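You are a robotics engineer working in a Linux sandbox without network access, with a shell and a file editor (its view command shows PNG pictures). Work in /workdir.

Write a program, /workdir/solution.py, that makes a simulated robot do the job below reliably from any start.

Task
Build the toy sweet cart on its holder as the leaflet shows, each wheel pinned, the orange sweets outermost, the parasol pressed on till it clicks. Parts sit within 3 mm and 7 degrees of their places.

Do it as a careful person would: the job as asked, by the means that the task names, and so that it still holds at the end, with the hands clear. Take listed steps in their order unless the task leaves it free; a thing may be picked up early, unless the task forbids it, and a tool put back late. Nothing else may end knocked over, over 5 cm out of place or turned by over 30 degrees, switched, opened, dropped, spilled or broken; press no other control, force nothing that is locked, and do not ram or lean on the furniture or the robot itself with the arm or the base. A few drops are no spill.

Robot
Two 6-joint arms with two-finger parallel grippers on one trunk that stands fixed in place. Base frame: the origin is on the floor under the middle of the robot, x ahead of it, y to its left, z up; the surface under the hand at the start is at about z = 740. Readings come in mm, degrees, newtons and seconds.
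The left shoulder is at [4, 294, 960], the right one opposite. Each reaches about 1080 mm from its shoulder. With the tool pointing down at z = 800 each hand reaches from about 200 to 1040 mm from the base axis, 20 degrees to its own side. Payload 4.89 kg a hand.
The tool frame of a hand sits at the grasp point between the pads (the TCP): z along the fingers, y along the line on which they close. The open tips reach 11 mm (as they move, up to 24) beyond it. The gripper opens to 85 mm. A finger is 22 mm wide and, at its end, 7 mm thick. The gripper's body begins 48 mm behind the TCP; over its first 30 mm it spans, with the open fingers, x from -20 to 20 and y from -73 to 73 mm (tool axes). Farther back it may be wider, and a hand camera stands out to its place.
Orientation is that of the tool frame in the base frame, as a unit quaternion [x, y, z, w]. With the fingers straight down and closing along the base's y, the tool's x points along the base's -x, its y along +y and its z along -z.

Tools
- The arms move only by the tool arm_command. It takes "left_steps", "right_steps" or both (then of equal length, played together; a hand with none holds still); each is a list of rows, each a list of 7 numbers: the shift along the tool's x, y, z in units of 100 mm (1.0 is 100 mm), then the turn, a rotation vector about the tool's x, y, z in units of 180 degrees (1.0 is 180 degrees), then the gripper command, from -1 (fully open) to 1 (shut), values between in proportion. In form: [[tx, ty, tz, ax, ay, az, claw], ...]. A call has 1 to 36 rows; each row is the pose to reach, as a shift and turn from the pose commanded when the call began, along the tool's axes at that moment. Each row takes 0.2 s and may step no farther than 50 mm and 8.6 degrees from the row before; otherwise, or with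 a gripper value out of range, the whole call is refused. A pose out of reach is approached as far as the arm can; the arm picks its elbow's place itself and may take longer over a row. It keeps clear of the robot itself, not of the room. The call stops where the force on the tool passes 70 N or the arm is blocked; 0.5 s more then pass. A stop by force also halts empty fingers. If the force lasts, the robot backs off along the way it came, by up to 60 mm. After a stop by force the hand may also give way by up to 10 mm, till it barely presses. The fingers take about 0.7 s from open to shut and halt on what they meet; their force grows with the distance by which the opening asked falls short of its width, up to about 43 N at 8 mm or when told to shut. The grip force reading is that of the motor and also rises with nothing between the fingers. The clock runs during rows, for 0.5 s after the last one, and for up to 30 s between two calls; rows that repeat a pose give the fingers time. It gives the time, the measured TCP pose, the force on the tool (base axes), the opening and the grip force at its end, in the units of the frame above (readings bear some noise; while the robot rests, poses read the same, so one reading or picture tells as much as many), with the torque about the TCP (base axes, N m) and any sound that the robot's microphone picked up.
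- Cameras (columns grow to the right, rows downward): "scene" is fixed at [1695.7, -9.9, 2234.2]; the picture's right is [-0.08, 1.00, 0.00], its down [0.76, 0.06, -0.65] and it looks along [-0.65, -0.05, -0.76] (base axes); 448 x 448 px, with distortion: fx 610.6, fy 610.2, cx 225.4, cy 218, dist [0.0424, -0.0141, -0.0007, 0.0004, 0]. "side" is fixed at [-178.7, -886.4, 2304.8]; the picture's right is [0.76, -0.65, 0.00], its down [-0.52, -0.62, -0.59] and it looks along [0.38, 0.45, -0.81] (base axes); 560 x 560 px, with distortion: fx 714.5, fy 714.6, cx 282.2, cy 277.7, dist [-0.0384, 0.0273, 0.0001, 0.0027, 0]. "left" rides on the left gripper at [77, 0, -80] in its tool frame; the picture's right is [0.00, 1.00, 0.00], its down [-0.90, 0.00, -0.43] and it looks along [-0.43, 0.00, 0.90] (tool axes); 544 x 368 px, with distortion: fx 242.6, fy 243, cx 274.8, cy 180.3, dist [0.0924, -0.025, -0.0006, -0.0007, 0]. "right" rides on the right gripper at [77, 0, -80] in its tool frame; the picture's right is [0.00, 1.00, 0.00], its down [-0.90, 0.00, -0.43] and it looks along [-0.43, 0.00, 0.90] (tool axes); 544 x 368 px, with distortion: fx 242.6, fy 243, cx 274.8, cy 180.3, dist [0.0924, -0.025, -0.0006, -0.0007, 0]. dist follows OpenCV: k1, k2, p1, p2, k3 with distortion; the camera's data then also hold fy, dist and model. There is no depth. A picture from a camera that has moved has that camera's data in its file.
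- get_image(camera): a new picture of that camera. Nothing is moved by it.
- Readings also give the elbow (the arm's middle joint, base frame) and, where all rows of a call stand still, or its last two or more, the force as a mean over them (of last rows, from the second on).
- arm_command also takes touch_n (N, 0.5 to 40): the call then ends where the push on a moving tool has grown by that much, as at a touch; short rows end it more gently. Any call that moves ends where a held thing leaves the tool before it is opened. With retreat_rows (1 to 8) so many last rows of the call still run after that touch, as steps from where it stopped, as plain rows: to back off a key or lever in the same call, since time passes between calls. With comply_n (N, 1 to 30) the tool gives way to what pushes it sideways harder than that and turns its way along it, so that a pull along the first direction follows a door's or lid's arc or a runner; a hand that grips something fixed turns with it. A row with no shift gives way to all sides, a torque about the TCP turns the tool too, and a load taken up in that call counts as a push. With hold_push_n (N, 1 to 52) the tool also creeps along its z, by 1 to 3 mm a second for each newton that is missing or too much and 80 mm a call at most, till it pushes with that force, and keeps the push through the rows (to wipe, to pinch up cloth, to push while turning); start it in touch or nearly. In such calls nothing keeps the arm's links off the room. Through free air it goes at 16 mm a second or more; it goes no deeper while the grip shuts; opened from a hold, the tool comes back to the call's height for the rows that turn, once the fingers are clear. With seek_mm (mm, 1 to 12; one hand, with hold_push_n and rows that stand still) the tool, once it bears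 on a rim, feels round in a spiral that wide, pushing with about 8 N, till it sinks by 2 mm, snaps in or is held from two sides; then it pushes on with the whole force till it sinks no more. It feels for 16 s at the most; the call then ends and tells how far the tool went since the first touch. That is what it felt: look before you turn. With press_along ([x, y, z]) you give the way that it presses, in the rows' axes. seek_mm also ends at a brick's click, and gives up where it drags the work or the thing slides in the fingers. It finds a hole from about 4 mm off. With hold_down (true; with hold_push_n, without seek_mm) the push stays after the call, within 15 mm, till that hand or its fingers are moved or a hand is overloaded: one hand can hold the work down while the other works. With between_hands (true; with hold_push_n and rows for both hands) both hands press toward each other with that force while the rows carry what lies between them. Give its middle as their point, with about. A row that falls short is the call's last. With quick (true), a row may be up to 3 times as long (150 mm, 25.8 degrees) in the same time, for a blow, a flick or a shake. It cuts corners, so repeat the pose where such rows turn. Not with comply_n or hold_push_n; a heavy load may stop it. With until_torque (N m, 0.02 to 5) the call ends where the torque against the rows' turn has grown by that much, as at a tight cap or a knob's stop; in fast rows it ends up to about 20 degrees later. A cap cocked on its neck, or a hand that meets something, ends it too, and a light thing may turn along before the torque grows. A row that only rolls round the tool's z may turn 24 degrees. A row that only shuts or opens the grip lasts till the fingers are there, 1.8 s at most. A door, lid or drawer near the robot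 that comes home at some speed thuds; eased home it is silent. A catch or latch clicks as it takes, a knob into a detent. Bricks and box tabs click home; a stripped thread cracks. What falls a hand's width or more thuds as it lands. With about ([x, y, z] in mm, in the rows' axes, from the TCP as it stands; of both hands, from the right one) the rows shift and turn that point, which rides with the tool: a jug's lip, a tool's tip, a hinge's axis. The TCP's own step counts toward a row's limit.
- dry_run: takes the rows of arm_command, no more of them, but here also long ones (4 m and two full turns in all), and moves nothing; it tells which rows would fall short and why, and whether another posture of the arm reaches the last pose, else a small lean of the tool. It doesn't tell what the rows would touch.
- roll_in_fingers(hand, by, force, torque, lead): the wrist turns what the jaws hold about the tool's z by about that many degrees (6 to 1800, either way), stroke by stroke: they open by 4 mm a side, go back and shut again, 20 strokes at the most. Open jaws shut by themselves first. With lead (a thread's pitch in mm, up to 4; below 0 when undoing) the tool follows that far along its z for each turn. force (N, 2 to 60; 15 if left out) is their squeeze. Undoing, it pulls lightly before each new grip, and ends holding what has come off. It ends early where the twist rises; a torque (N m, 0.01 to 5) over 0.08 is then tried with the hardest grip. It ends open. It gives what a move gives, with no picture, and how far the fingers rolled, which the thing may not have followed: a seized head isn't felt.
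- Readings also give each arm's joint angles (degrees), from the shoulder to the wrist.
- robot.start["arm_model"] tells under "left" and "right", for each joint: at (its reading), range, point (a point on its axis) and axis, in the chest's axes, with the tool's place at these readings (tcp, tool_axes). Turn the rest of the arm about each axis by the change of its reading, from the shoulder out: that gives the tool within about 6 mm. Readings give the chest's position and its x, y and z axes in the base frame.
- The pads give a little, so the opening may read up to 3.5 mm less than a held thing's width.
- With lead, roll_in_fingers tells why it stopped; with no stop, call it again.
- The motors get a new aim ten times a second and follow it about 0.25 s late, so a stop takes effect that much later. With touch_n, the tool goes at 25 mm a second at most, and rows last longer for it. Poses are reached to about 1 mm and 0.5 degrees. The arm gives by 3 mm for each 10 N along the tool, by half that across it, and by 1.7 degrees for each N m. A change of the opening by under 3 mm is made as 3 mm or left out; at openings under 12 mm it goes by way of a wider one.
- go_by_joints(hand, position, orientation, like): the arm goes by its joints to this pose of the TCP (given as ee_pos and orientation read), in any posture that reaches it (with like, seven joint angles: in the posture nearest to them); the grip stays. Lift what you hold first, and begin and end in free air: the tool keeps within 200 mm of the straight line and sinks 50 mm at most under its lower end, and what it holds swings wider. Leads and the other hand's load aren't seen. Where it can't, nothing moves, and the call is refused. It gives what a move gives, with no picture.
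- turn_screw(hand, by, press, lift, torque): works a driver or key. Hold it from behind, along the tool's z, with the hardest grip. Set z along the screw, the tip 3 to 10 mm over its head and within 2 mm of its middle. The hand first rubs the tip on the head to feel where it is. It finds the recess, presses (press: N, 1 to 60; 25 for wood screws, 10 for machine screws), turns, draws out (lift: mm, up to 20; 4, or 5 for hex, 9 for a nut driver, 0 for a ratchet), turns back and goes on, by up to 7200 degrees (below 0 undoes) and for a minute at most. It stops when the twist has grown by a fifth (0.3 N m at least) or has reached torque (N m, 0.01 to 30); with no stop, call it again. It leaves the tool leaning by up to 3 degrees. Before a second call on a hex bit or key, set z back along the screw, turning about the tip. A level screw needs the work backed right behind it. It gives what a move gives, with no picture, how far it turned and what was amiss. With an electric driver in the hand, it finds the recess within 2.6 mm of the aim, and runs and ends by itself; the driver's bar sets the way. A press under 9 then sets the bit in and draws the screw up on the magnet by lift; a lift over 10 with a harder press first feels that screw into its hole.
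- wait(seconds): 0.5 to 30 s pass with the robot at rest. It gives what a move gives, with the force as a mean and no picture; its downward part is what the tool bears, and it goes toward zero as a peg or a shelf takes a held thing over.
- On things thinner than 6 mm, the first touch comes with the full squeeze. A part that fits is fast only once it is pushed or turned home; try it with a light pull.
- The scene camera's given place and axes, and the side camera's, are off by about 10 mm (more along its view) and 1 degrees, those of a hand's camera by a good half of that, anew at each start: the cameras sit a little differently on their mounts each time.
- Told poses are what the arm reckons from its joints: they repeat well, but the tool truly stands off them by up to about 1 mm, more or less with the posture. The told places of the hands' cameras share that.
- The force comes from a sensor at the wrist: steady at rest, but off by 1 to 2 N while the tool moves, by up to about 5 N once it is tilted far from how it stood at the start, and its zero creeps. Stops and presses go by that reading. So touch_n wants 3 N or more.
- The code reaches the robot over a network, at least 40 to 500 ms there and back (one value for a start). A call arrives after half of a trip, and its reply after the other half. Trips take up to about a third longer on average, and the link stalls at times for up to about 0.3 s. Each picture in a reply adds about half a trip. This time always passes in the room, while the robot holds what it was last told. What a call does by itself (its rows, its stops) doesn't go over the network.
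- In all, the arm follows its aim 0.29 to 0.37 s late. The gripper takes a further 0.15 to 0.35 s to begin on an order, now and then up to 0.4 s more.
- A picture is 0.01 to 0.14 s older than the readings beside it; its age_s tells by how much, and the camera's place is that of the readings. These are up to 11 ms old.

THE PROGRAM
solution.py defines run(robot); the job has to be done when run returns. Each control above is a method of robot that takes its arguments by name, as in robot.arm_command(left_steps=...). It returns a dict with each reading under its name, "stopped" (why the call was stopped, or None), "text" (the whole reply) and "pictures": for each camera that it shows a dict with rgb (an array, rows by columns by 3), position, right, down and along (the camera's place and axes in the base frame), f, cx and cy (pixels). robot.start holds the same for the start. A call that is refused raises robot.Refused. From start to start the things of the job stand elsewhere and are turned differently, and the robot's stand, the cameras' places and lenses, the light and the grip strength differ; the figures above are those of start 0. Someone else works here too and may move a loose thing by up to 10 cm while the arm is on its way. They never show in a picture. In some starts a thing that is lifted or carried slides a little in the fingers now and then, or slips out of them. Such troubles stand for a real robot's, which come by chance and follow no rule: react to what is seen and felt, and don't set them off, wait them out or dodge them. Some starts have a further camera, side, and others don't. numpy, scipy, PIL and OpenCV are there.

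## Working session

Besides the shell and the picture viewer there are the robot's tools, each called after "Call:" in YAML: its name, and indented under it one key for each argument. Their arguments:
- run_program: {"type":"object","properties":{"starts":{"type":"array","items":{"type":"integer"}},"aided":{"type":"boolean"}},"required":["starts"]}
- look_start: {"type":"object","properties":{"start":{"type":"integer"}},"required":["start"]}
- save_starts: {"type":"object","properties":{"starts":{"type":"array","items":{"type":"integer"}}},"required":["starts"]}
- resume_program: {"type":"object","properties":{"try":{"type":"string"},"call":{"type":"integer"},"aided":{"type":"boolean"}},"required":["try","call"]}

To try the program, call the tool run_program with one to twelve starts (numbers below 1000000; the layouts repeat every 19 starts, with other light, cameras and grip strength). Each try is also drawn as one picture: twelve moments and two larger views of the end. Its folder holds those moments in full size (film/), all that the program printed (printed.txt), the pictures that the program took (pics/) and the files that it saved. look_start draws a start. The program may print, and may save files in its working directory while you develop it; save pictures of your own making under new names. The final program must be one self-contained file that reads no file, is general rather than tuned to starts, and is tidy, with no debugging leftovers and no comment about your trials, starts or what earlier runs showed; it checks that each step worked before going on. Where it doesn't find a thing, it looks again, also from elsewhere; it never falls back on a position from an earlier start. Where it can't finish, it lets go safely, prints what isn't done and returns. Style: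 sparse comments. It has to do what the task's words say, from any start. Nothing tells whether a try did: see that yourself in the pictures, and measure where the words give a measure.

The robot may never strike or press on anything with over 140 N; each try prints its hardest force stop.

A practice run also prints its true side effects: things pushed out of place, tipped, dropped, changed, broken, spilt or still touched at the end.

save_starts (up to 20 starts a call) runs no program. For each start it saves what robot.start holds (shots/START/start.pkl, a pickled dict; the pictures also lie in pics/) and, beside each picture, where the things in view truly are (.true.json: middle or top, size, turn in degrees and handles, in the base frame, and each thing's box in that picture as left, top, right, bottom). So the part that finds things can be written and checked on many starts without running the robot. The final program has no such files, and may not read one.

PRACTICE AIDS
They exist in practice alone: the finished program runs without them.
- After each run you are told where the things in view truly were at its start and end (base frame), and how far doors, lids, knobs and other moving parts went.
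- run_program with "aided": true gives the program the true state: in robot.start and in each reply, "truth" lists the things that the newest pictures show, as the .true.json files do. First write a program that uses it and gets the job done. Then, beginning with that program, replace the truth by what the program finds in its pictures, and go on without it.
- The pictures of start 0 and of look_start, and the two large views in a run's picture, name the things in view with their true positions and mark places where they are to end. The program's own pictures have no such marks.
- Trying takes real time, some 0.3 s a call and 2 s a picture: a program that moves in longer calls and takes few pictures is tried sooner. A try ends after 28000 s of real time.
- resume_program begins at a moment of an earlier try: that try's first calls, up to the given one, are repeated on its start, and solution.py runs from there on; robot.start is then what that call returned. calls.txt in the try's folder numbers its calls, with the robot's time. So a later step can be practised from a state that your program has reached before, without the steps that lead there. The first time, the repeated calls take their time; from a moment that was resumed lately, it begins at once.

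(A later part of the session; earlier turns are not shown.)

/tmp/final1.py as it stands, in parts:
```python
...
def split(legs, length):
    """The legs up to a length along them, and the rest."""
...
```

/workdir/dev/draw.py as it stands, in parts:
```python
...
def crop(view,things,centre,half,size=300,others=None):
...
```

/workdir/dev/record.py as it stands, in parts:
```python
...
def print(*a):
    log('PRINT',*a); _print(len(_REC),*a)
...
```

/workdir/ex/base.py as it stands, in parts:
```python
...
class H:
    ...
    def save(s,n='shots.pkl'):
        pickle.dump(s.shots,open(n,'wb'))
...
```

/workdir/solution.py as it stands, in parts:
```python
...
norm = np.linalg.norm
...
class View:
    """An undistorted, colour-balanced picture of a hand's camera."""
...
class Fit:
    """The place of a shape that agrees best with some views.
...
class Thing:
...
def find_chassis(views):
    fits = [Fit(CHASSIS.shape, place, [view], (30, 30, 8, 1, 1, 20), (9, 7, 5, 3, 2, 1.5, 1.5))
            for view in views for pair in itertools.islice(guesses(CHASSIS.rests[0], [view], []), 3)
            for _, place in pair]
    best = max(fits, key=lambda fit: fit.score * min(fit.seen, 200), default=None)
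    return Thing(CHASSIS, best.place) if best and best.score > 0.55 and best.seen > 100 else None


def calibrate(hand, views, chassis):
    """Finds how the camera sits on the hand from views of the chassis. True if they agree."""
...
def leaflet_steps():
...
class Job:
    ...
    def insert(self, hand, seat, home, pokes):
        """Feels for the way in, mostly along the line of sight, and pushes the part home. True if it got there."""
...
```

```bash
cd /workdir; cmp solution.py /tmp/final1.py && echo same; cmp solution.py runs/018_start81/solution.py && echo same-as-run
for d in runs/017_start* runs/018_start*; do echo "$d: $(tr '\n' '|' < $d/printed.txt)"; done
cat > /tmp/mont2.py <<'E'
import sys,glob
from PIL import Image, ImageDraw
ds=sys.argv[2:]
W,H=400,280
im=Image.new('RGB',(W*4,H*len(ds)))
for r,d in enumerate(ds):
    for c,f in enumerate(sorted(glob.glob(d+'/pics/*.png'))[-4:]):
        p=Image.open(f).convert('RGB').crop((72,0,472,280))
        ImageDraw.Draw(p).text((4,4),f.split('runs/')[1],fill=(255,255,0))
        im.paste(p,(c*W,r*H))
im.save(sys.argv[1])
E
python3 /tmp/mont2.py /tmp/md.png runs/018_start75 runs/018_start76 runs/018_start77 runs/018_start78
python3 /tmp/mont2.py /tmp/me.png runs/018_start79 runs/018_start80 runs/018_start81
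```

```text
same
same-as-run
runs/017_start63: 
runs/017_start64: The pin: it isn't in the fingers.|
runs/017_start65: The orange sweet: no free way.|The orange sweet: it isn't in the fingers.|The pin: it slipped out.|
runs/017_start66: 
runs/017_start67: 
runs/017_start68: The pin: it isn't in the fingers.|
runs/017_start69: 
runs/017_start70: The pin: it isn't in the fingers.|
runs/017_start71: 
runs/017_start72: 
runs/017_start73: The short board: the robot is in its own way.|
runs/017_start74: The pin: it slipped out.|The pin: it isn't in the fingers.|
runs/018_start75: The pin: it isn't in the fingers.|
runs/018_start76: 
runs/018_start77: The pin: it isn't in the fingers.|
runs/018_start78: 
runs/018_start79: The long board: it slipped out.|
runs/018_start80: The pin: it isn't in the fingers.|The pin: it isn't in the fingers.|
runs/018_start81: The pin: the robot is in its own way.|
```

View /tmp/md.png

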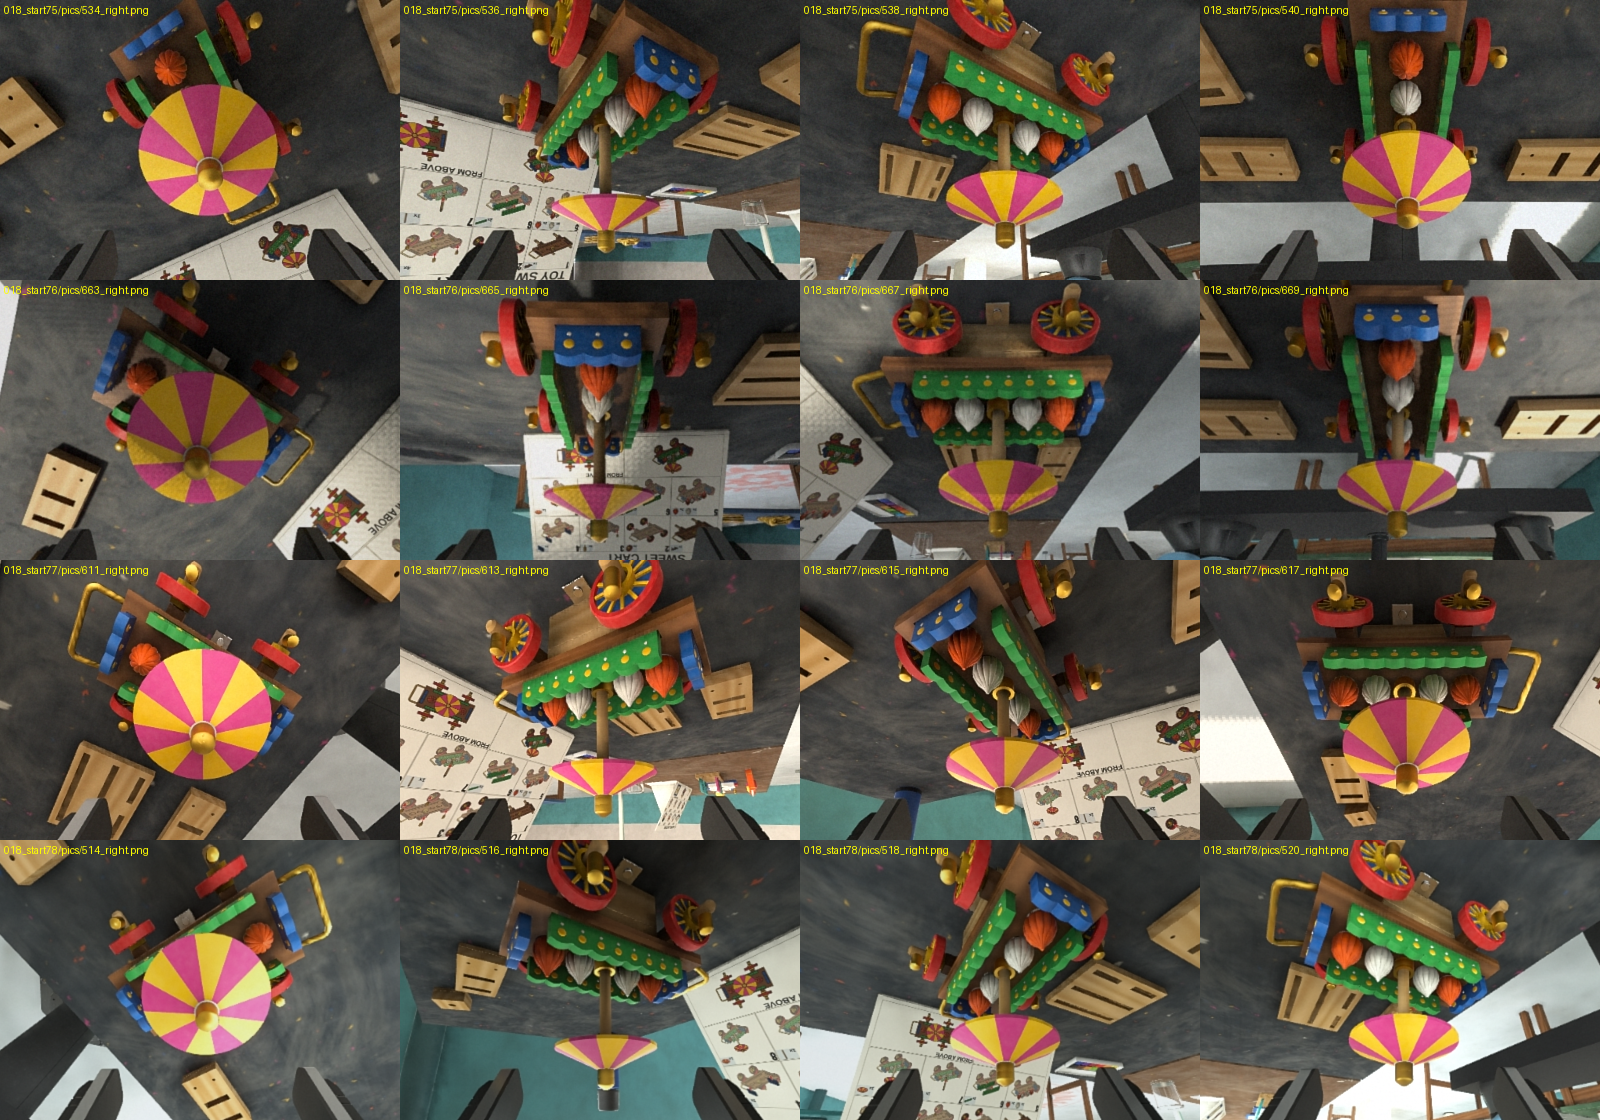

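View /tmp/me.png

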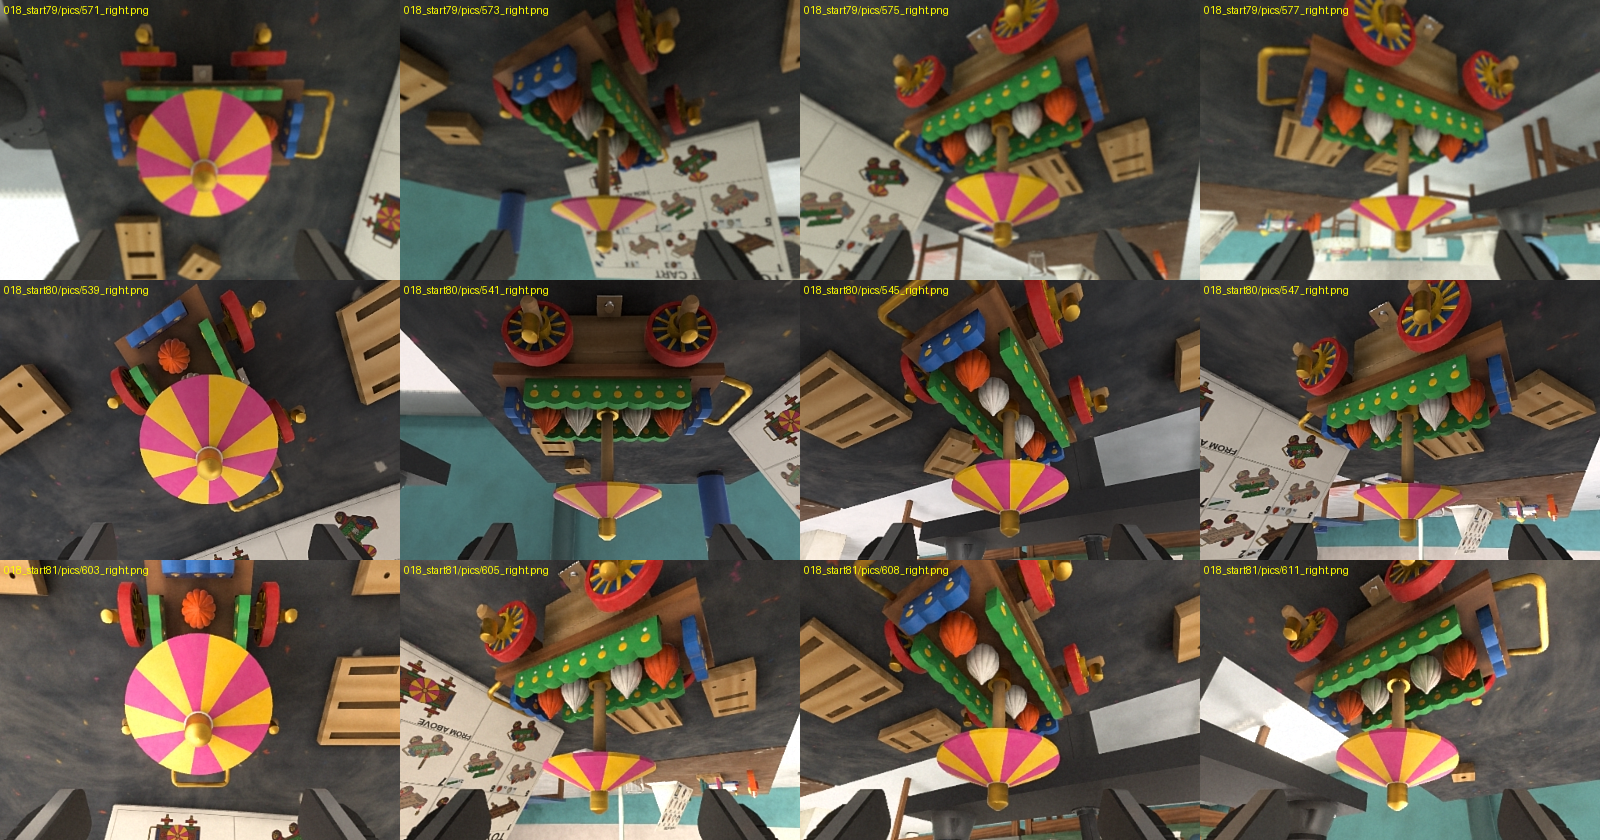

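```bash
cd /workdir; grep -n "^def \|^class \|    def " solution.py | sed -n 1,140p; grep -n "PARASOL\|POLE" solution.py | head -50; awk '/def confirm/{f=1} f{print; n++} n>32{exit}' solution.py
```

```text
22:def unit(v):
27:def pose(position=(0, 0, 0), rotation=None):
35:def shift(x=0.0, y=0.0, z=0.0):
39:def twist(d):
44:def untwist(m):
48:def turn(axis, degrees):
52:def apply(m, points):
56:def moved(m, offset):
60:def angle_between(a, b):
64:def angle_of(m):
68:def heading(v):
72:def swing(a, b):
80:def box(x0, x1, y0, y1, z0, z1):
84:def ring(radius, z=0.0, n=32):
90:def lathe(*profile, n=24):
94:def rod(a, b, radius, n=10):
99:def rectangle(x0, x1, y0, y1, z):
103:class Shape:
106:    def __init__(self, solids, marks=()):
124:    def entry(self, eye, targets):
134:    def distance(self, points):
138:    def skin(self, spacing):
152:    def outline(self, to_camera, view, spacing):
182:class Trouble(Exception):
186:def fingertip(opening):
191:class Gripper:
194:    def __init__(self, opening):
221:    def distances(self, points):
234:class Hand:
235:    def __init__(self, robot, name):
262:    def read(self, reply):
270:    def posture(self, tool):
276:    def solve(self, tool):
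299:    def spare(self, tool):
307:    def reaches(self, tool, spare=4):
318:    def line(self, start, end, step=45.0, degrees=8.0):
339:    def rows(self, poses):
348:    def rehearse(self, poses):
354:    def command(self, poses, **options):
371:    def follow(self, poses, **options):
379:    def move(self, *corners, pace=20.0, **options):
388:    def set_opening(self, opening):
391:    def grip(self, opening):
395:    def holds(self):
398:    def picture(self):
414:def ramp(x, zero, one):
418:def likeness(hsv, paint):
438:def to_hsv(rgb):
442:class View:
445:    def __init__(self, picture, hand):
475:    def pose(self):
478:    def mask_fingers(self):
485:    def paint_over(self, image, points):
489:    def pixels(self, points):
492:    def shows(self, uv):
497:    def like(self, paint):
507:    def sample(self, uv):
511:    def hiders(self, shape, place, others):
524:    def share_seen(self, shape, place, others):
533:    def edges(self, shape, place, reach, hiders=(), spacing=None):
589:class Fit:
595:    def __init__(self, shape, place, views, spreads, reaches=(5, 3, 2, 1.5), frame=None, others=()):
603:    def refine(self, reaches):
630:def view_pose(target, distance, azimuth, elevation):
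645:def hole(radius, x, y, z, n=24):
649:def slot(x, y, half_x, half_y, z):
653:def chassis_shape():
673:def board_shape(scallops, length, paint):
684:def sweet_shape(paint):
690:def pin_shape(paint):
695:def rack_shape(half_x, half_y, top, cuts):
700:class Rest:
703:    def __init__(self, shape, place, height, paint, period):
721:class Kind:
722:    def __init__(self, name, count, shape, rests, round_=False, spacing=4):
729:class Thing:
730:    def __init__(self, kind, place):
737:    def centre(self):
741:def lying(height, tilt=90):
745:def board_kind(name, scallops, length, paint):
751:def sweet_kind(name, paint, rim):
809:def plan_view(view, image, height):
819:def fused_plan(views, paint, height, known):
838:def on_table(chassis, xy, margin):
844:def guesses(rest, views, known, margin=8):
870:def best_views(shape, place, views, others, most=6):
876:def overlap(a, b):
884:def nested(holder, part):
888:def has_room(thing, others, most):
892:def search(kind, views, known, wanted, least, askew=False):
922:def find_chassis(views):
930:def calibrate(hand, views, chassis):
937:    def misfit(x):
962:class Grasp:
969:    def __init__(self, tool, width, cost, true, span=None, settled=None, rest=0):
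975:def over(x, low, lean, yaw, width):
982:def grasps(place, width, spots, low, leans, yaw=0, true=True, cost=0.0):
988:def workable(tools):
993:def upright(kind, place):
1000:def with_rests(kind, choice):
1014:def makeshift_grasps(kind):
1042:def wheel_grasps():
1052:def board_grasps(spots):
1056:def sweet_grasps():
1063:def flat_grasps(board, spots):
1068:def end_to_end_grasps():
1097:class Seat:
1100:    def __init__(self, kind, place, depth, play=1.0):
1107:def leaflet_steps():
1128:def crowding(gaps):
1132:def along_chain(chain, count=5):
1137:class Room:
1140:    def __init__(self, things, spare=4):
1147:    def within(self, frame, low, high):
1154:    def gaps(self, hand, tool, opening, load=None):
1168:    def gap_round(self, shape, place):
1173:    def sweep(self, hand, tool, legs, opening, load=None):
1186:    def way_out(self, hand, tool, opening, load=None):
1204:    def route(self, hand, start, end, opening, load=None):
1206:        def lifted(tool, height, pulls):
1230:def cheapest(options, limit=np.inf, enough=3):
1243:class Stop:
1246:    def __init__(self, place, grasp, opening, rise, empty, loaded):
1253:class Site:
1256:    def __init__(self, kind, place, others, rise=np.zeros(3), seated=False):
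1263:    def options(self, hand, grasp):
1286:    def floor(self, hand, grasp):
1289:    def best(self, hand, grasp):
1290:        def work_out(floor, strain, place, opening):
1307:class Move:
1310:    def __init__(self, hand, part, take, leave, seat=None, pushed=None, push=None):
1315:def without(things, *gone):
1319:def site_of(part, things):
1327:def in_the_way(part, seat, chassis):
1333:class Planner:
1336:    def __init__(self, hands, things):
1341:    def site(self, part):
1346:    def linked(self, part, hand, take, leave):
1351:    def goal(self, seat, part):
1362:    def effort(self, part, site, hand, grasp):
780:POLE_LENGTH = 112.0
781:POLE = Kind("pole", 1, Shape([(lathe((6, 0), (6, POLE_LENGTH), n=16), "wood+brown"),
782:                              (lathe((3.6, POLE_LENGTH), (3.6, POLE_LENGTH + 8), n=12), "wood+brown")]),
784:PARASOL = Kind("parasol", 1, Shape([(lathe((50, 0), (50, 2), (9, 22), n=40), "striped"),
790:PARTS = (PARASOL, POLE, WHEEL, LONG, SHORT, ORANGE, WHITE, PIN)
798:    (BLOCK, POLE): [shift(z=8)]}
1090:    POLE: (grasps(pose(), 12, (0,), POLE_LENGTH - 24, (0, 20, 40))
1091:           + grasps(lying(6), 12, (-POLE_LENGTH + 25,), 1.5, (-45, -35, -55), cost=1)
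1092:           + grasps(lying(6), 12, (-POLE_LENGTH / 2,), 1.5, EITHER_WAY, true=False)),
1093:    PARASOL: grasps(pose(), 15, (0,), 26, (0, 15))}
1116:        [Seat(POLE, shift(z=DECK - 7), 21)],
1117:        [Seat(PARASOL, shift(z=177.2), 14.5, 1.5)]]
1787:            if seat.kind is thing.kind is not PARASOL:
1974:        if left() < max(3.8 + slide, min(seat.depth - 6, 6.5)) or (seat.kind is PARASOL and left() < entered):
1999:        if seat.kind is PARASOL:
    def confirm(self, part, views):
        """Makes sure that a part is in its seat; if it isn't, finds where it is."""
        if views and self.in_seat(part, views, 0.42):
            return
        views = self.look_round(part.centre, 3, 190, subject=part)
        if self.in_seat(part, views, 0.3):
            return
        fit = self.seat_fit(part, views, (4, 4, 8, 8, 8, 4), (9, 6, 4, 3, 2, 1.5))
        if fit.score > 0.4 and norm(fit.change[:3]) < 2.2 and norm(fit.change[3:5]) < 5:
            return
        print(f"The {part.kind.name} isn't in its seat.")
        part.seat.part = None
        if fit.score > 0.4:
            part.place = fit.place
        else:
            part.seat = None
            self.find_again(part)

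    # ---- handling

    def take(self, move):
        """Picks a part up. False if things no longer stand as planned."""
        hand, part, stop = move.hand, move.part, move.take
        near, far = split(stop.empty, 62)
        hand.set_opening(stop.opening)
        self.go(hand, moved(stop.tool, sum(stop.empty)), [stop.tool])
        hand.rehearse((hand.line(hand.aim, move.leave.top) or [move.leave.top]) + [move.leave.tool])
        self.walk(hand, far, moved(stop.tool, sum(near)), pace=35)
        view = hand.picture()
        fit = Fit(part.shape, part.place, [view], standing_spreads(part, 2.5, 5), (5, 3, 2, 1.5),
                  others=without(self.things, part))
        faint = fit.seen > 12 and fit.score < 0.3
        changed = without(self.doubted(view, part.centre), part) + [part] * int(faint and not part.checked)
```

```bash
cd /workdir; sed -n 234,262p solution.py; sed -n 395,412p solution.py; sed -n 442,480p solution.py; sed -n 586,628p solution.py; sed -n 778,790p solution.py; sed -n 920,958p solution.py; sed -n 1095,1120p solution.py; grep -n -A12 "def seat_fit\|def in_seat" solution.py; ls runs/018_start80/pics | grep right.png | tail -12
```

```text
class Hand:
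    def __init__(self, robot, name):
        self.robot, self.name = robot, name
        self.side = 1 if name == "left" else -1
        model = robot.start["arm_model"][name]
        points, axes = np.array(model["point"], float), np.array(model["axis"], float)
        self.base = np.array(robot.start["chest position"]) + points[0]
        self.upper = norm(np.cross(points[3] - points[1], axes[1]))
        self.fore = norm(np.cross(points[4] - points[3], axes[1]))
        self.offset = (points[5] - points[0]) @ axes[1]
        self.wrist = abs((points[6] - points[5]) @ axes[5])
        self.length = abs((model["tcp"] - points[5]) @ axes[6])
        self.limits = np.delete(np.array(model["range"], float), 2, axis=0)
        self.limits[2, 0] = 12
        self.limits[4] = (18, 158)
        self.last = None, None
        self.mount = MOUNT
        self.calibrated = False
        self.balance = None
        self.claw = -1.0
        self.clicked = False
        self.barred = []
        self.held, self.load, self.gripped, self.grasp = None, None, None, None
        self.read(robot.start)
        self.aim = self.tool
        offset = apply(inv(self.tool), robot.start["pictures"][name]["position"]) - MOUNT[:3, 3]
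        self.told_mount = moved(MOUNT, offset * (norm(offset) > 1.5))

    def read(self, reply):
    def holds(self):
        return self.held is not None and self.squeeze > 6 and self.opening > self.grasp.width - SQUEEZE + 0.6

    def picture(self):
        view = View(self.robot.get_image(camera=self.name)["pictures"][self.name], self)
        self.tool = view.tool
        return view


# ---------------------------------------------------------------- pictures

# Hue band in degrees and saturation band.
BANDS = {
    "striped": (-62, 70, 0.3, 1.0), "red": (-10, 7, 0.45, 1.0), "orange": (9, 22, 0.68, 1.0),
    "coral": (0, 14, 0.35, 1.0), "bronze": (20, 36, 0.68, 1.0),
    "brown": (12, 31, 0.28, 0.9), "wood": (27, 52, 0.2, 0.64), "brass": (34, 60, 0.56, 1.0),
    "green": (90, 155, 0.35, 1.0), "blue": (203, 235, 0.42, 1.0)}

class View:
    """An undistorted, colour-balanced picture of a hand's camera."""

    def __init__(self, picture, hand):
        self.hand, self.opening = hand, hand.opening
        self.f, self.centre = picture["f"], np.array([picture["cx"], picture["cy"]])
        self.size = picture["rgb"].shape[1::-1]
        self.lens = np.array([[self.f, 0, self.centre[0]], [0, self.f, self.centre[1]], [0, 0, 1]])
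        told = self.lens.copy()
        told[1, 1] = picture.get("fy", self.f)
        maps = cv2.initUndistortRectifyMap(told, np.array(picture.get("dist", [0.0] * 5)), None, self.lens,
                                           self.size, cv2.CV_32FC1)
        rgb = cv2.remap(picture["rgb"], *maps, cv2.INTER_CUBIC).astype(np.float32)
        self.frame = cv2.erode(cv2.remap(np.ones(rgb.shape[:2], np.uint8), *maps, cv2.INTER_NEAREST),
                               np.ones((7, 7)), borderValue=0)
        u, _, v = np.linalg.svd(np.c_[picture["right"], picture["down"], picture["along"]])
        self.tool = pose(picture["position"], u @ v) @ inv(hand.told_mount)
        self.mask_fingers()
        grey = rgb[::3, ::3][self.free[::3, ::3]]
        grey = grey[np.ptp(grey, axis=1) < 0.35 * grey.max(1)]
        grey = grey[grey[:, 1] <= 1.8 * np.percentile(grey[:, 1], 25)] if len(grey) > 100 else np.full((1, 3), 60.0)
        grey = np.maximum(np.median(grey, axis=0), 5)
        if hand.balance is None:
            hand.balance = np.array([0.97, 1, 1.03]) * grey[1] / grey
        top = rgb.max(2, keepdims=True)
        glare = 1 + 0.7 * ramp(top, 200, 255)
        rgb = (rgb * hand.balance / grey[1]).astype(np.float32)
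        top = rgb.max(2, keepdims=True)
        self.rgb = np.maximum(top - (top - rgb) * glare, 0)
        self.maps = {}
        self.trued = False

    @property
    def pose(self):
        return self.tool @ self.hand.mount

    def mask_fingers(self):
        fingers = np.zeros(self.frame.shape, np.uint8)
        for corners, mirror in itertools.product(Gripper(self.opening + 1).corners[:8], (1, -1)):
        return apply(place, points), gradient @ camera[:3, :3].T, offset, strength[n, k]


class Fit:
    """The place of a shape that agrees best with some views.

    The shape may shift and turn about the axes of the frame by about the given spreads (mm, degrees).
    """

    def __init__(self, shape, place, views, spreads, reaches=(5, 3, 2, 1.5), frame=None, others=()):
        self.shape, self.start, self.place = shape, place, place
        self.frame = pose(apply(place, shape.middle)) if frame is None else frame
        self.prior = np.diag(1 / np.square(np.array(spreads, float)))
        self.change = np.zeros(6)
        self.views = [(v, v.hiders(shape, place, others)) for v in views]
        self.refine(reaches)

    def refine(self, reaches):
        for reach in reaches:
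            rows, offsets, weights, good, seen = [np.zeros((0, 6))], [[]], [[]], [], []
            for view, hiders in self.views:
                found = view.edges(self.shape, self.place, reach, hiders)
                if found is None:
                    continue
                points, gradient, offset, strength = found
                points, gradient = apply(inv(self.frame), points) - self.change[:3], gradient @ self.frame[:3, :3]
                rows.append(np.c_[gradient, np.radians(np.cross(points, gradient))])
                offsets.append(offset)
                weights.append(strength * min(1, 60 / len(offset)))
                good.append((np.minimum(strength * 1.5, 1) * ramp(np.abs(offset), 1.8, 0.9)).sum())
                seen.append(len(offset))
            rows, offsets, weights = np.vstack(rows), np.concatenate(offsets), np.concatenate(weights)
            step, scale = np.zeros(6), max(reach / 3, 0.5)
            for widen in (3, 1.5, 1, 1):
                w = weights / (1 + ((offsets - rows @ step) / (scale * widen)) ** 2) / scale ** 2
                self.information = (rows.T * w) @ rows
                step = np.linalg.solve(self.information + self.prior, rows.T @ (w * offsets) - self.prior @ self.change)
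            self.change += step
            self.place = self.frame @ twist(self.change) @ inv(self.frame) @ self.start
            self.seen = sum(seen)
            self.score = sum(good) / (self.seen + 5)
        return self

LONG = board_kind("long board", 8, 148, "green")
ORANGE, WHITE = sweet_kind("orange sweet", "orange", "orange+coral"), sweet_kind("white sweet", "plaster", "plaster")
POLE_LENGTH = 112.0
POLE = Kind("pole", 1, Shape([(lathe((6, 0), (6, POLE_LENGTH), n=16), "wood+brown"),
                              (lathe((3.6, POLE_LENGTH), (3.6, POLE_LENGTH + 8), n=12), "wood+brown")]),
            [(lying(6), 6, "wood", 360), (pose(), 10, "wood+brown", 0)], True)
PARASOL = Kind("parasol", 1, Shape([(lathe((50, 0), (50, 2), (9, 22), n=40), "striped"),
                                    (lathe((7.8, 22), (7.8, 36.4), (1.5, 42), n=16), "brass")]),
               [(pose(), 1, "striped", 0)], True)
WHEEL.turns += [turn(X, 180) @ t for t in WHEEL.turns]
BYSTANDERS = (LEAFLET, BOTTLE, PAINT_BOX)
FIXTURES = BYSTANDERS + (BIG_RACK, SMALL_RACK, BLOCK)
PARTS = (PARASOL, POLE, WHEEL, LONG, SHORT, ORANGE, WHITE, PIN)


def find_chassis(views):
    fits = [Fit(CHASSIS.shape, place, [view], (30, 30, 8, 1, 1, 20), (9, 7, 5, 3, 2, 1.5, 1.5))
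            for view in views for pair in itertools.islice(guesses(CHASSIS.rests[0], [view], []), 3)
            for _, place in pair]
    best = max(fits, key=lambda fit: fit.score * min(fit.seen, 200), default=None)
    return Thing(CHASSIS, best.place) if best and best.score > 0.55 and best.seen > 100 else None


def calibrate(hand, views, chassis):
    """Finds how the camera sits on the hand from views of the chassis. True if they agree."""
    sights, x, rough = [], np.zeros(12), chassis.place
    spreads = np.array([6, 6, 10, 0.8, 0.8, 0.8, 30, 30, 0.6, 0.08, 0.08, 10])
    frame = pose(chassis.centre)
    level = shift(*rough[:2, 3], TABLE) @ turn(Z, heading(rough[:3, 0]))

    def misfit(x):
        mount, place = MOUNT @ twist(x[:6]), level @ twist(x[6:])
        return np.concatenate([x / spreads] + [
            weight @ untwist(inv(frame) @ view.tool @ mount @ seen @ inv(place) @ frame)
            for view, seen, weight in sights])

    for view in views:
        best = None
        for dx, dy in itertools.product((0, -9, 9), repeat=2):
            fit = Fit(chassis.shape, moved(chassis.place, (dx, dy, 0)), [view],
                      (20, 20, 20, 2, 2, 3), (7, 5, 3, 2, 1.5, 1.5))
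            best = fit if best is None or fit.score > best.score else best
            if best.score > 0.8:
                break
        if best.score > 0.6 and best.seen > 150:
            doubt = inv(best.information + best.prior) + np.diag(np.square([0.25] * 3 + [0.08] * 3))
            sights.append((view, inv(view.pose) @ best.place, np.linalg.cholesky(inv(doubt)).T))
            x = least_squares(misfit, x, loss="soft_l1", f_scale=2).x
            hand.mount, chassis.place = MOUNT @ twist(x[:6]), level @ twist(x[6:])
    hand.calibrated = len(sights) >= 5 and np.abs(misfit(x)[12:]).mean() < 2
    return hand.calibrated



class Seat:
    """Where a part belongs on the chassis. It comes in along its own z, by this depth."""

    def __init__(self, kind, place, depth, play=1.0):
        self.kind, self.place, self.depth, self.play = kind, place, depth, play
        self.travel = depth + 7
        self.lift = 1.3 if kind is WHEEL else 0
        self.part = None


def leaflet_steps():
    corners = list(itertools.product((-1, 1), repeat=2))
    return [
        [Seat(WHEEL, shift(s * AXLE[0], side * 66.3, AXLE[1]) @ turn(Z, -90 * side) @ lying(0), 41, 2)
         for s, side in corners],
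        [Seat(PIN, shift(s * AXLE[0], side * PIN_HOLE, AXLE[1] + 6), 13, 1.4) for s, side in corners],
        [Seat(SHORT, shift(s * 92, 0, DECK - 7) @ turn(Z, 90), 7) for s in (-1, 1)],
        [Seat(kind, shift(s * x, 0, DECK - 7), 7) for kind, x in ((WHITE, 30), (ORANGE, 64)) for s in (-1, 1)],
        [Seat(LONG, shift(0, s * 37, DECK - 7), 7) for s in (-1, 1)],
        [Seat(POLE, shift(z=DECK - 7), 21)],
        [Seat(PARASOL, shift(z=177.2), 14.5, 1.5)]]


# ---------------------------------------------------------------- keeping clear
1822:    def seat_fit(self, part, views, spreads, reaches):
1823-        for view in views:
1824-            if not view.trued:
1825-                view.tool, view.trued = self.chassis.place @ inv(self.sight_chassis(view)) @ view.tool, True
1826-        fit = Fit(PIN_BY_WHEEL if part.kind is PIN else part.shape, part.place, views, spreads, reaches,
1827-                  part.place, without(self.things, part))
1828-        return fit
1829-
1830:    def in_seat(self, part, views, least):
1831-        """Whether some views show the part, and no farther than a little from its seat."""
1832-        fit = self.seat_fit(part, views, (1.2, 1.2, 2, 2, 2, 1), (3, 2, 1.5))
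1833-        return fit.seen > 14 and fit.score > least and norm(fit.change[:3]) < 2.6
1834-
1835-    def confirm(self, part, views):
1836-        """Makes sure that a part is in its seat; if it isn't, finds where it is."""
1837-        if views and self.in_seat(part, views, 0.42):
1838-            return
1839-        views = self.look_round(part.centre, 3, 190, subject=part)
1840-        if self.in_seat(part, views, 0.3):
1841-            return
1842-        fit = self.seat_fit(part, views, (4, 4, 8, 8, 8, 4), (9, 6, 4, 3, 2, 1.5))
504_right.png
510_right.png
512_right.png
518_right.png
523_right.png
529_right.png
531_right.png
537_right.png
539_right.png
541_right.png
545_right.png
547_right.png
```

```bash
cd /workdir; grep -n -A10 "def sight_chassis" solution.py; cat > /tmp/measure.py <<'E'
import sys,glob,json,types,numpy as np
from multiprocessing import Pool
from PIL import Image
sys.dont_write_bytecode=True
sys.path.insert(0,'/workdir')
import solution as S
from numpy.linalg import norm,inv
def load(f,hand):
    p=json.load(open(f[:-4]+'.json')); p['rgb']=np.array(Image.open(f).convert('RGB'))
    return S.View(p,hand)
def one(d):
    hand=types.SimpleNamespace(opening=85.,told_mount=S.MOUNT,mount=S.MOUNT,balance=None,calibrated=False,name='right')
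    fs=sorted(glob.glob(d+'/pics/*_right.png'))
    early=[load(f,hand) for f in fs[:22]]
    ch=S.find_chassis(early[:10]) or S.find_chassis(early[10:])
    if ch is None: return f'{d}: no chassis'
    ok=S.calibrate(hand,early,ch)
    views=[load(f,hand) for f in fs[-4:]]
    things=[S.Thing(s.kind,ch.place@s.place) for s in sum(S.leaflet_steps(),[])]
    out=f'{d[5:]} cal={int(ok)}'
    for t in things[-2:]:
        fit=S.Fit(t.shape,t.place,views,(8,8,8 if t.kind is S.PARASOL else .1,10,10,.1),(9,6,4,3,2,1.5),
                  None,[o for o in things if o is not t]+[ch])
        c=fit.change
        out+=f' | {t.kind.name}: dxyz {c[0]:+.1f} {c[1]:+.1f} {c[2]:+.1f} = {norm(c[:3]):.1f} mm, lean {norm(c[3:5]):.1f} deg, score {fit.score:.2f} n {fit.seen}'
    return out
if __name__=='__main__':
    ds=sorted(glob.glob('runs/017_start*')+glob.glob('runs/018_start*'))
    with Pool(4) as p:
        for r in p.imap(one,ds): print(r,flush=True)
E
OMP_NUM_THREADS=1 OPENBLAS_NUM_THREADS=1 timeout 550 python3 /tmp/measure.py
```

```text
1795:    def sight_chassis(self, view):
1796-        """The chassis as this view sees it, free of the arm's own error."""
1797-        fit = Fit(CHASSIS.shape, self.chassis.place, [view], (1, 1, 0.8, 0.2, 0.2, 0.25), (3, 2, 1.5),
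1798-                  frame=pose(view.tool[:3, 3]), others=self.things[1:])
1799-        return fit.place if fit.score > 0.25 else self.chassis.place
1800-
1801-    def sight_load(self, hand, view):
1802-        """Finds how the part sits in the fingers now. Along the line of sight that can't be seen."""
1803-        part, place = hand.held, view.tool @ hand.gripped
1804-        pads = (view.tool @ shift(z=fingertip(hand.opening) - 8))[:3, 3]
1805-        ray = unit(pads - view.pose[:3, 3])
017_start63 cal=1 | pole: dxyz -0.4 -0.2 +0.0 = 0.5 mm, lean 1.0 deg, score 0.70 n 76 | parasol: dxyz -1.0 -0.5 -1.0 = 1.5 mm, lean 0.2 deg, score 0.78 n 355
017_start64 cal=1 | pole: dxyz -0.2 -0.2 -0.0 = 0.3 mm, lean 0.8 deg, score 0.61 n 76 | parasol: dxyz -0.2 +0.2 -0.9 = 1.0 mm, lean 0.2 deg, score 0.69 n 332
017_start65 cal=1 | pole: dxyz -0.0 +0.7 -0.0 = 0.7 mm, lean 0.5 deg, score 0.69 n 85 | parasol: dxyz -0.3 +0.6 -1.2 = 1.4 mm, lean 0.1 deg, score 0.78 n 342
017_start66 cal=1 | pole: dxyz +0.5 +1.5 -0.0 = 1.5 mm, lean 0.9 deg, score 0.66 n 57 | parasol: dxyz -0.2 +1.5 -1.4 = 2.1 mm, lean 0.5 deg, score 0.69 n 359
017_start67 cal=1 | pole: dxyz +0.9 +0.0 +0.0 = 0.9 mm, lean 1.1 deg, score 0.65 n 81 | parasol: dxyz +0.8 +0.1 -1.3 = 1.6 mm, lean 0.3 deg, score 0.75 n 340
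017_start68 cal=1 | pole: dxyz -0.3 +1.2 +0.0 = 1.3 mm, lean 0.4 deg, score 0.74 n 73 | parasol: dxyz -0.1 +1.7 -1.5 = 2.3 mm, lean 0.3 deg, score 0.77 n 345
017_start69 cal=1 | pole: dxyz -0.4 +1.0 +0.0 = 1.1 mm, lean 0.1 deg, score 0.66 n 76 | parasol: dxyz -0.4 +1.0 -1.2 = 1.6 mm, lean 0.2 deg, score 0.77 n 343
017_start70 cal=1 | pole: dxyz +1.3 +1.2 -0.0 = 1.8 mm, lean 1.7 deg, score 0.68 n 74 | parasol: dxyz +1.1 +0.5 -1.7 = 2.1 mm, lean 0.9 deg, score 0.60 n 340
017_start71 cal=1 | pole: dxyz +0.1 -0.3 +0.0 = 0.3 mm, lean 1.5 deg, score 0.75 n 76 | parasol: dxyz -0.0 +0.0 -0.7 = 0.7 mm, lean 0.2 deg, score 0.71 n 346
017_start72 cal=1 | pole: dxyz -1.1 -0.9 +0.0 = 1.4 mm, lean 1.6 deg, score 0.73 n 63 | parasol: dxyz -1.2 -0.2 -1.2 = 1.7 mm, lean 0.3 deg, score 0.77 n 353
017_start73 cal=1 | pole: dxyz +0.8 +0.7 +0.0 = 1.0 mm, lean 1.5 deg, score 0.73 n 52 | parasol: dxyz +1.2 +0.8 -0.8 = 1.6 mm, lean 0.3 deg, score 0.71 n 361
017_start74 cal=1 | pole: dxyz +0.5 +0.4 -0.0 = 0.6 mm, lean 1.2 deg, score 0.74 n 77 | parasol: dxyz +0.9 +0.5 -1.3 = 1.7 mm, lean 0.0 deg, score 0.73 n 356
018_start75 cal=1 | pole: dxyz +0.1 +0.6 +0.0 = 0.7 mm, lean 0.1 deg, score 0.76 n 55 | parasol: dxyz +0.5 +0.5 -0.7 = 1.0 mm, lean 0.4 deg, score 0.73 n 383
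018_start76 cal=1 | pole: dxyz +0.5 +0.4 +0.0 = 0.7 mm, lean 0.6 deg, score 0.72 n 83 | parasol: dxyz -0.1 +0.2 -0.8 = 0.8 mm, lean 0.4 deg, score 0.76 n 364
018_start77 cal=1 | pole: dxyz +1.6 -0.2 -0.0 = 1.6 mm, lean 2.7 deg, score 0.72 n 56 | parasol: dxyz +1.3 -0.4 -1.0 = 1.7 mm, lean 0.4 deg, score 0.72 n 377
018_start78 cal=1 | pole: dxyz +1.0 +0.5 -0.0 = 1.1 mm, lean 1.2 deg, score 0.73 n 76 | parasol: dxyz +1.0 +0.1 -1.0 = 1.4 mm, lean 0.2 deg, score 0.76 n 337
018_start79 cal=1 | pole: dxyz +1.0 -0.2 -0.0 = 1.0 mm, lean 0.5 deg, score 0.66 n 88 | parasol: dxyz +1.1 -0.2 -1.0 = 1.5 mm, lean 0.3 deg, score 0.70 n 337
018_start80 cal=1 | pole: dxyz -1.2 -1.1 +0.0 = 1.6 mm, lean 0.2 deg, score 0.83 n 89 | parasol: dxyz -0.9 -0.9 -1.2 = 1.8 mm, lean 0.2 deg, score 0.78 n 347
018_start81 cal=1 | pole: dxyz +0.2 +0.1 -0.0 = 0.2 mm, lean 0.3 deg, score 0.72 n 80 | parasol: dxyz +0.2 +0.3 -1.1 = 1.1 mm, lean 0.4 deg, score 0.75 n 379
```

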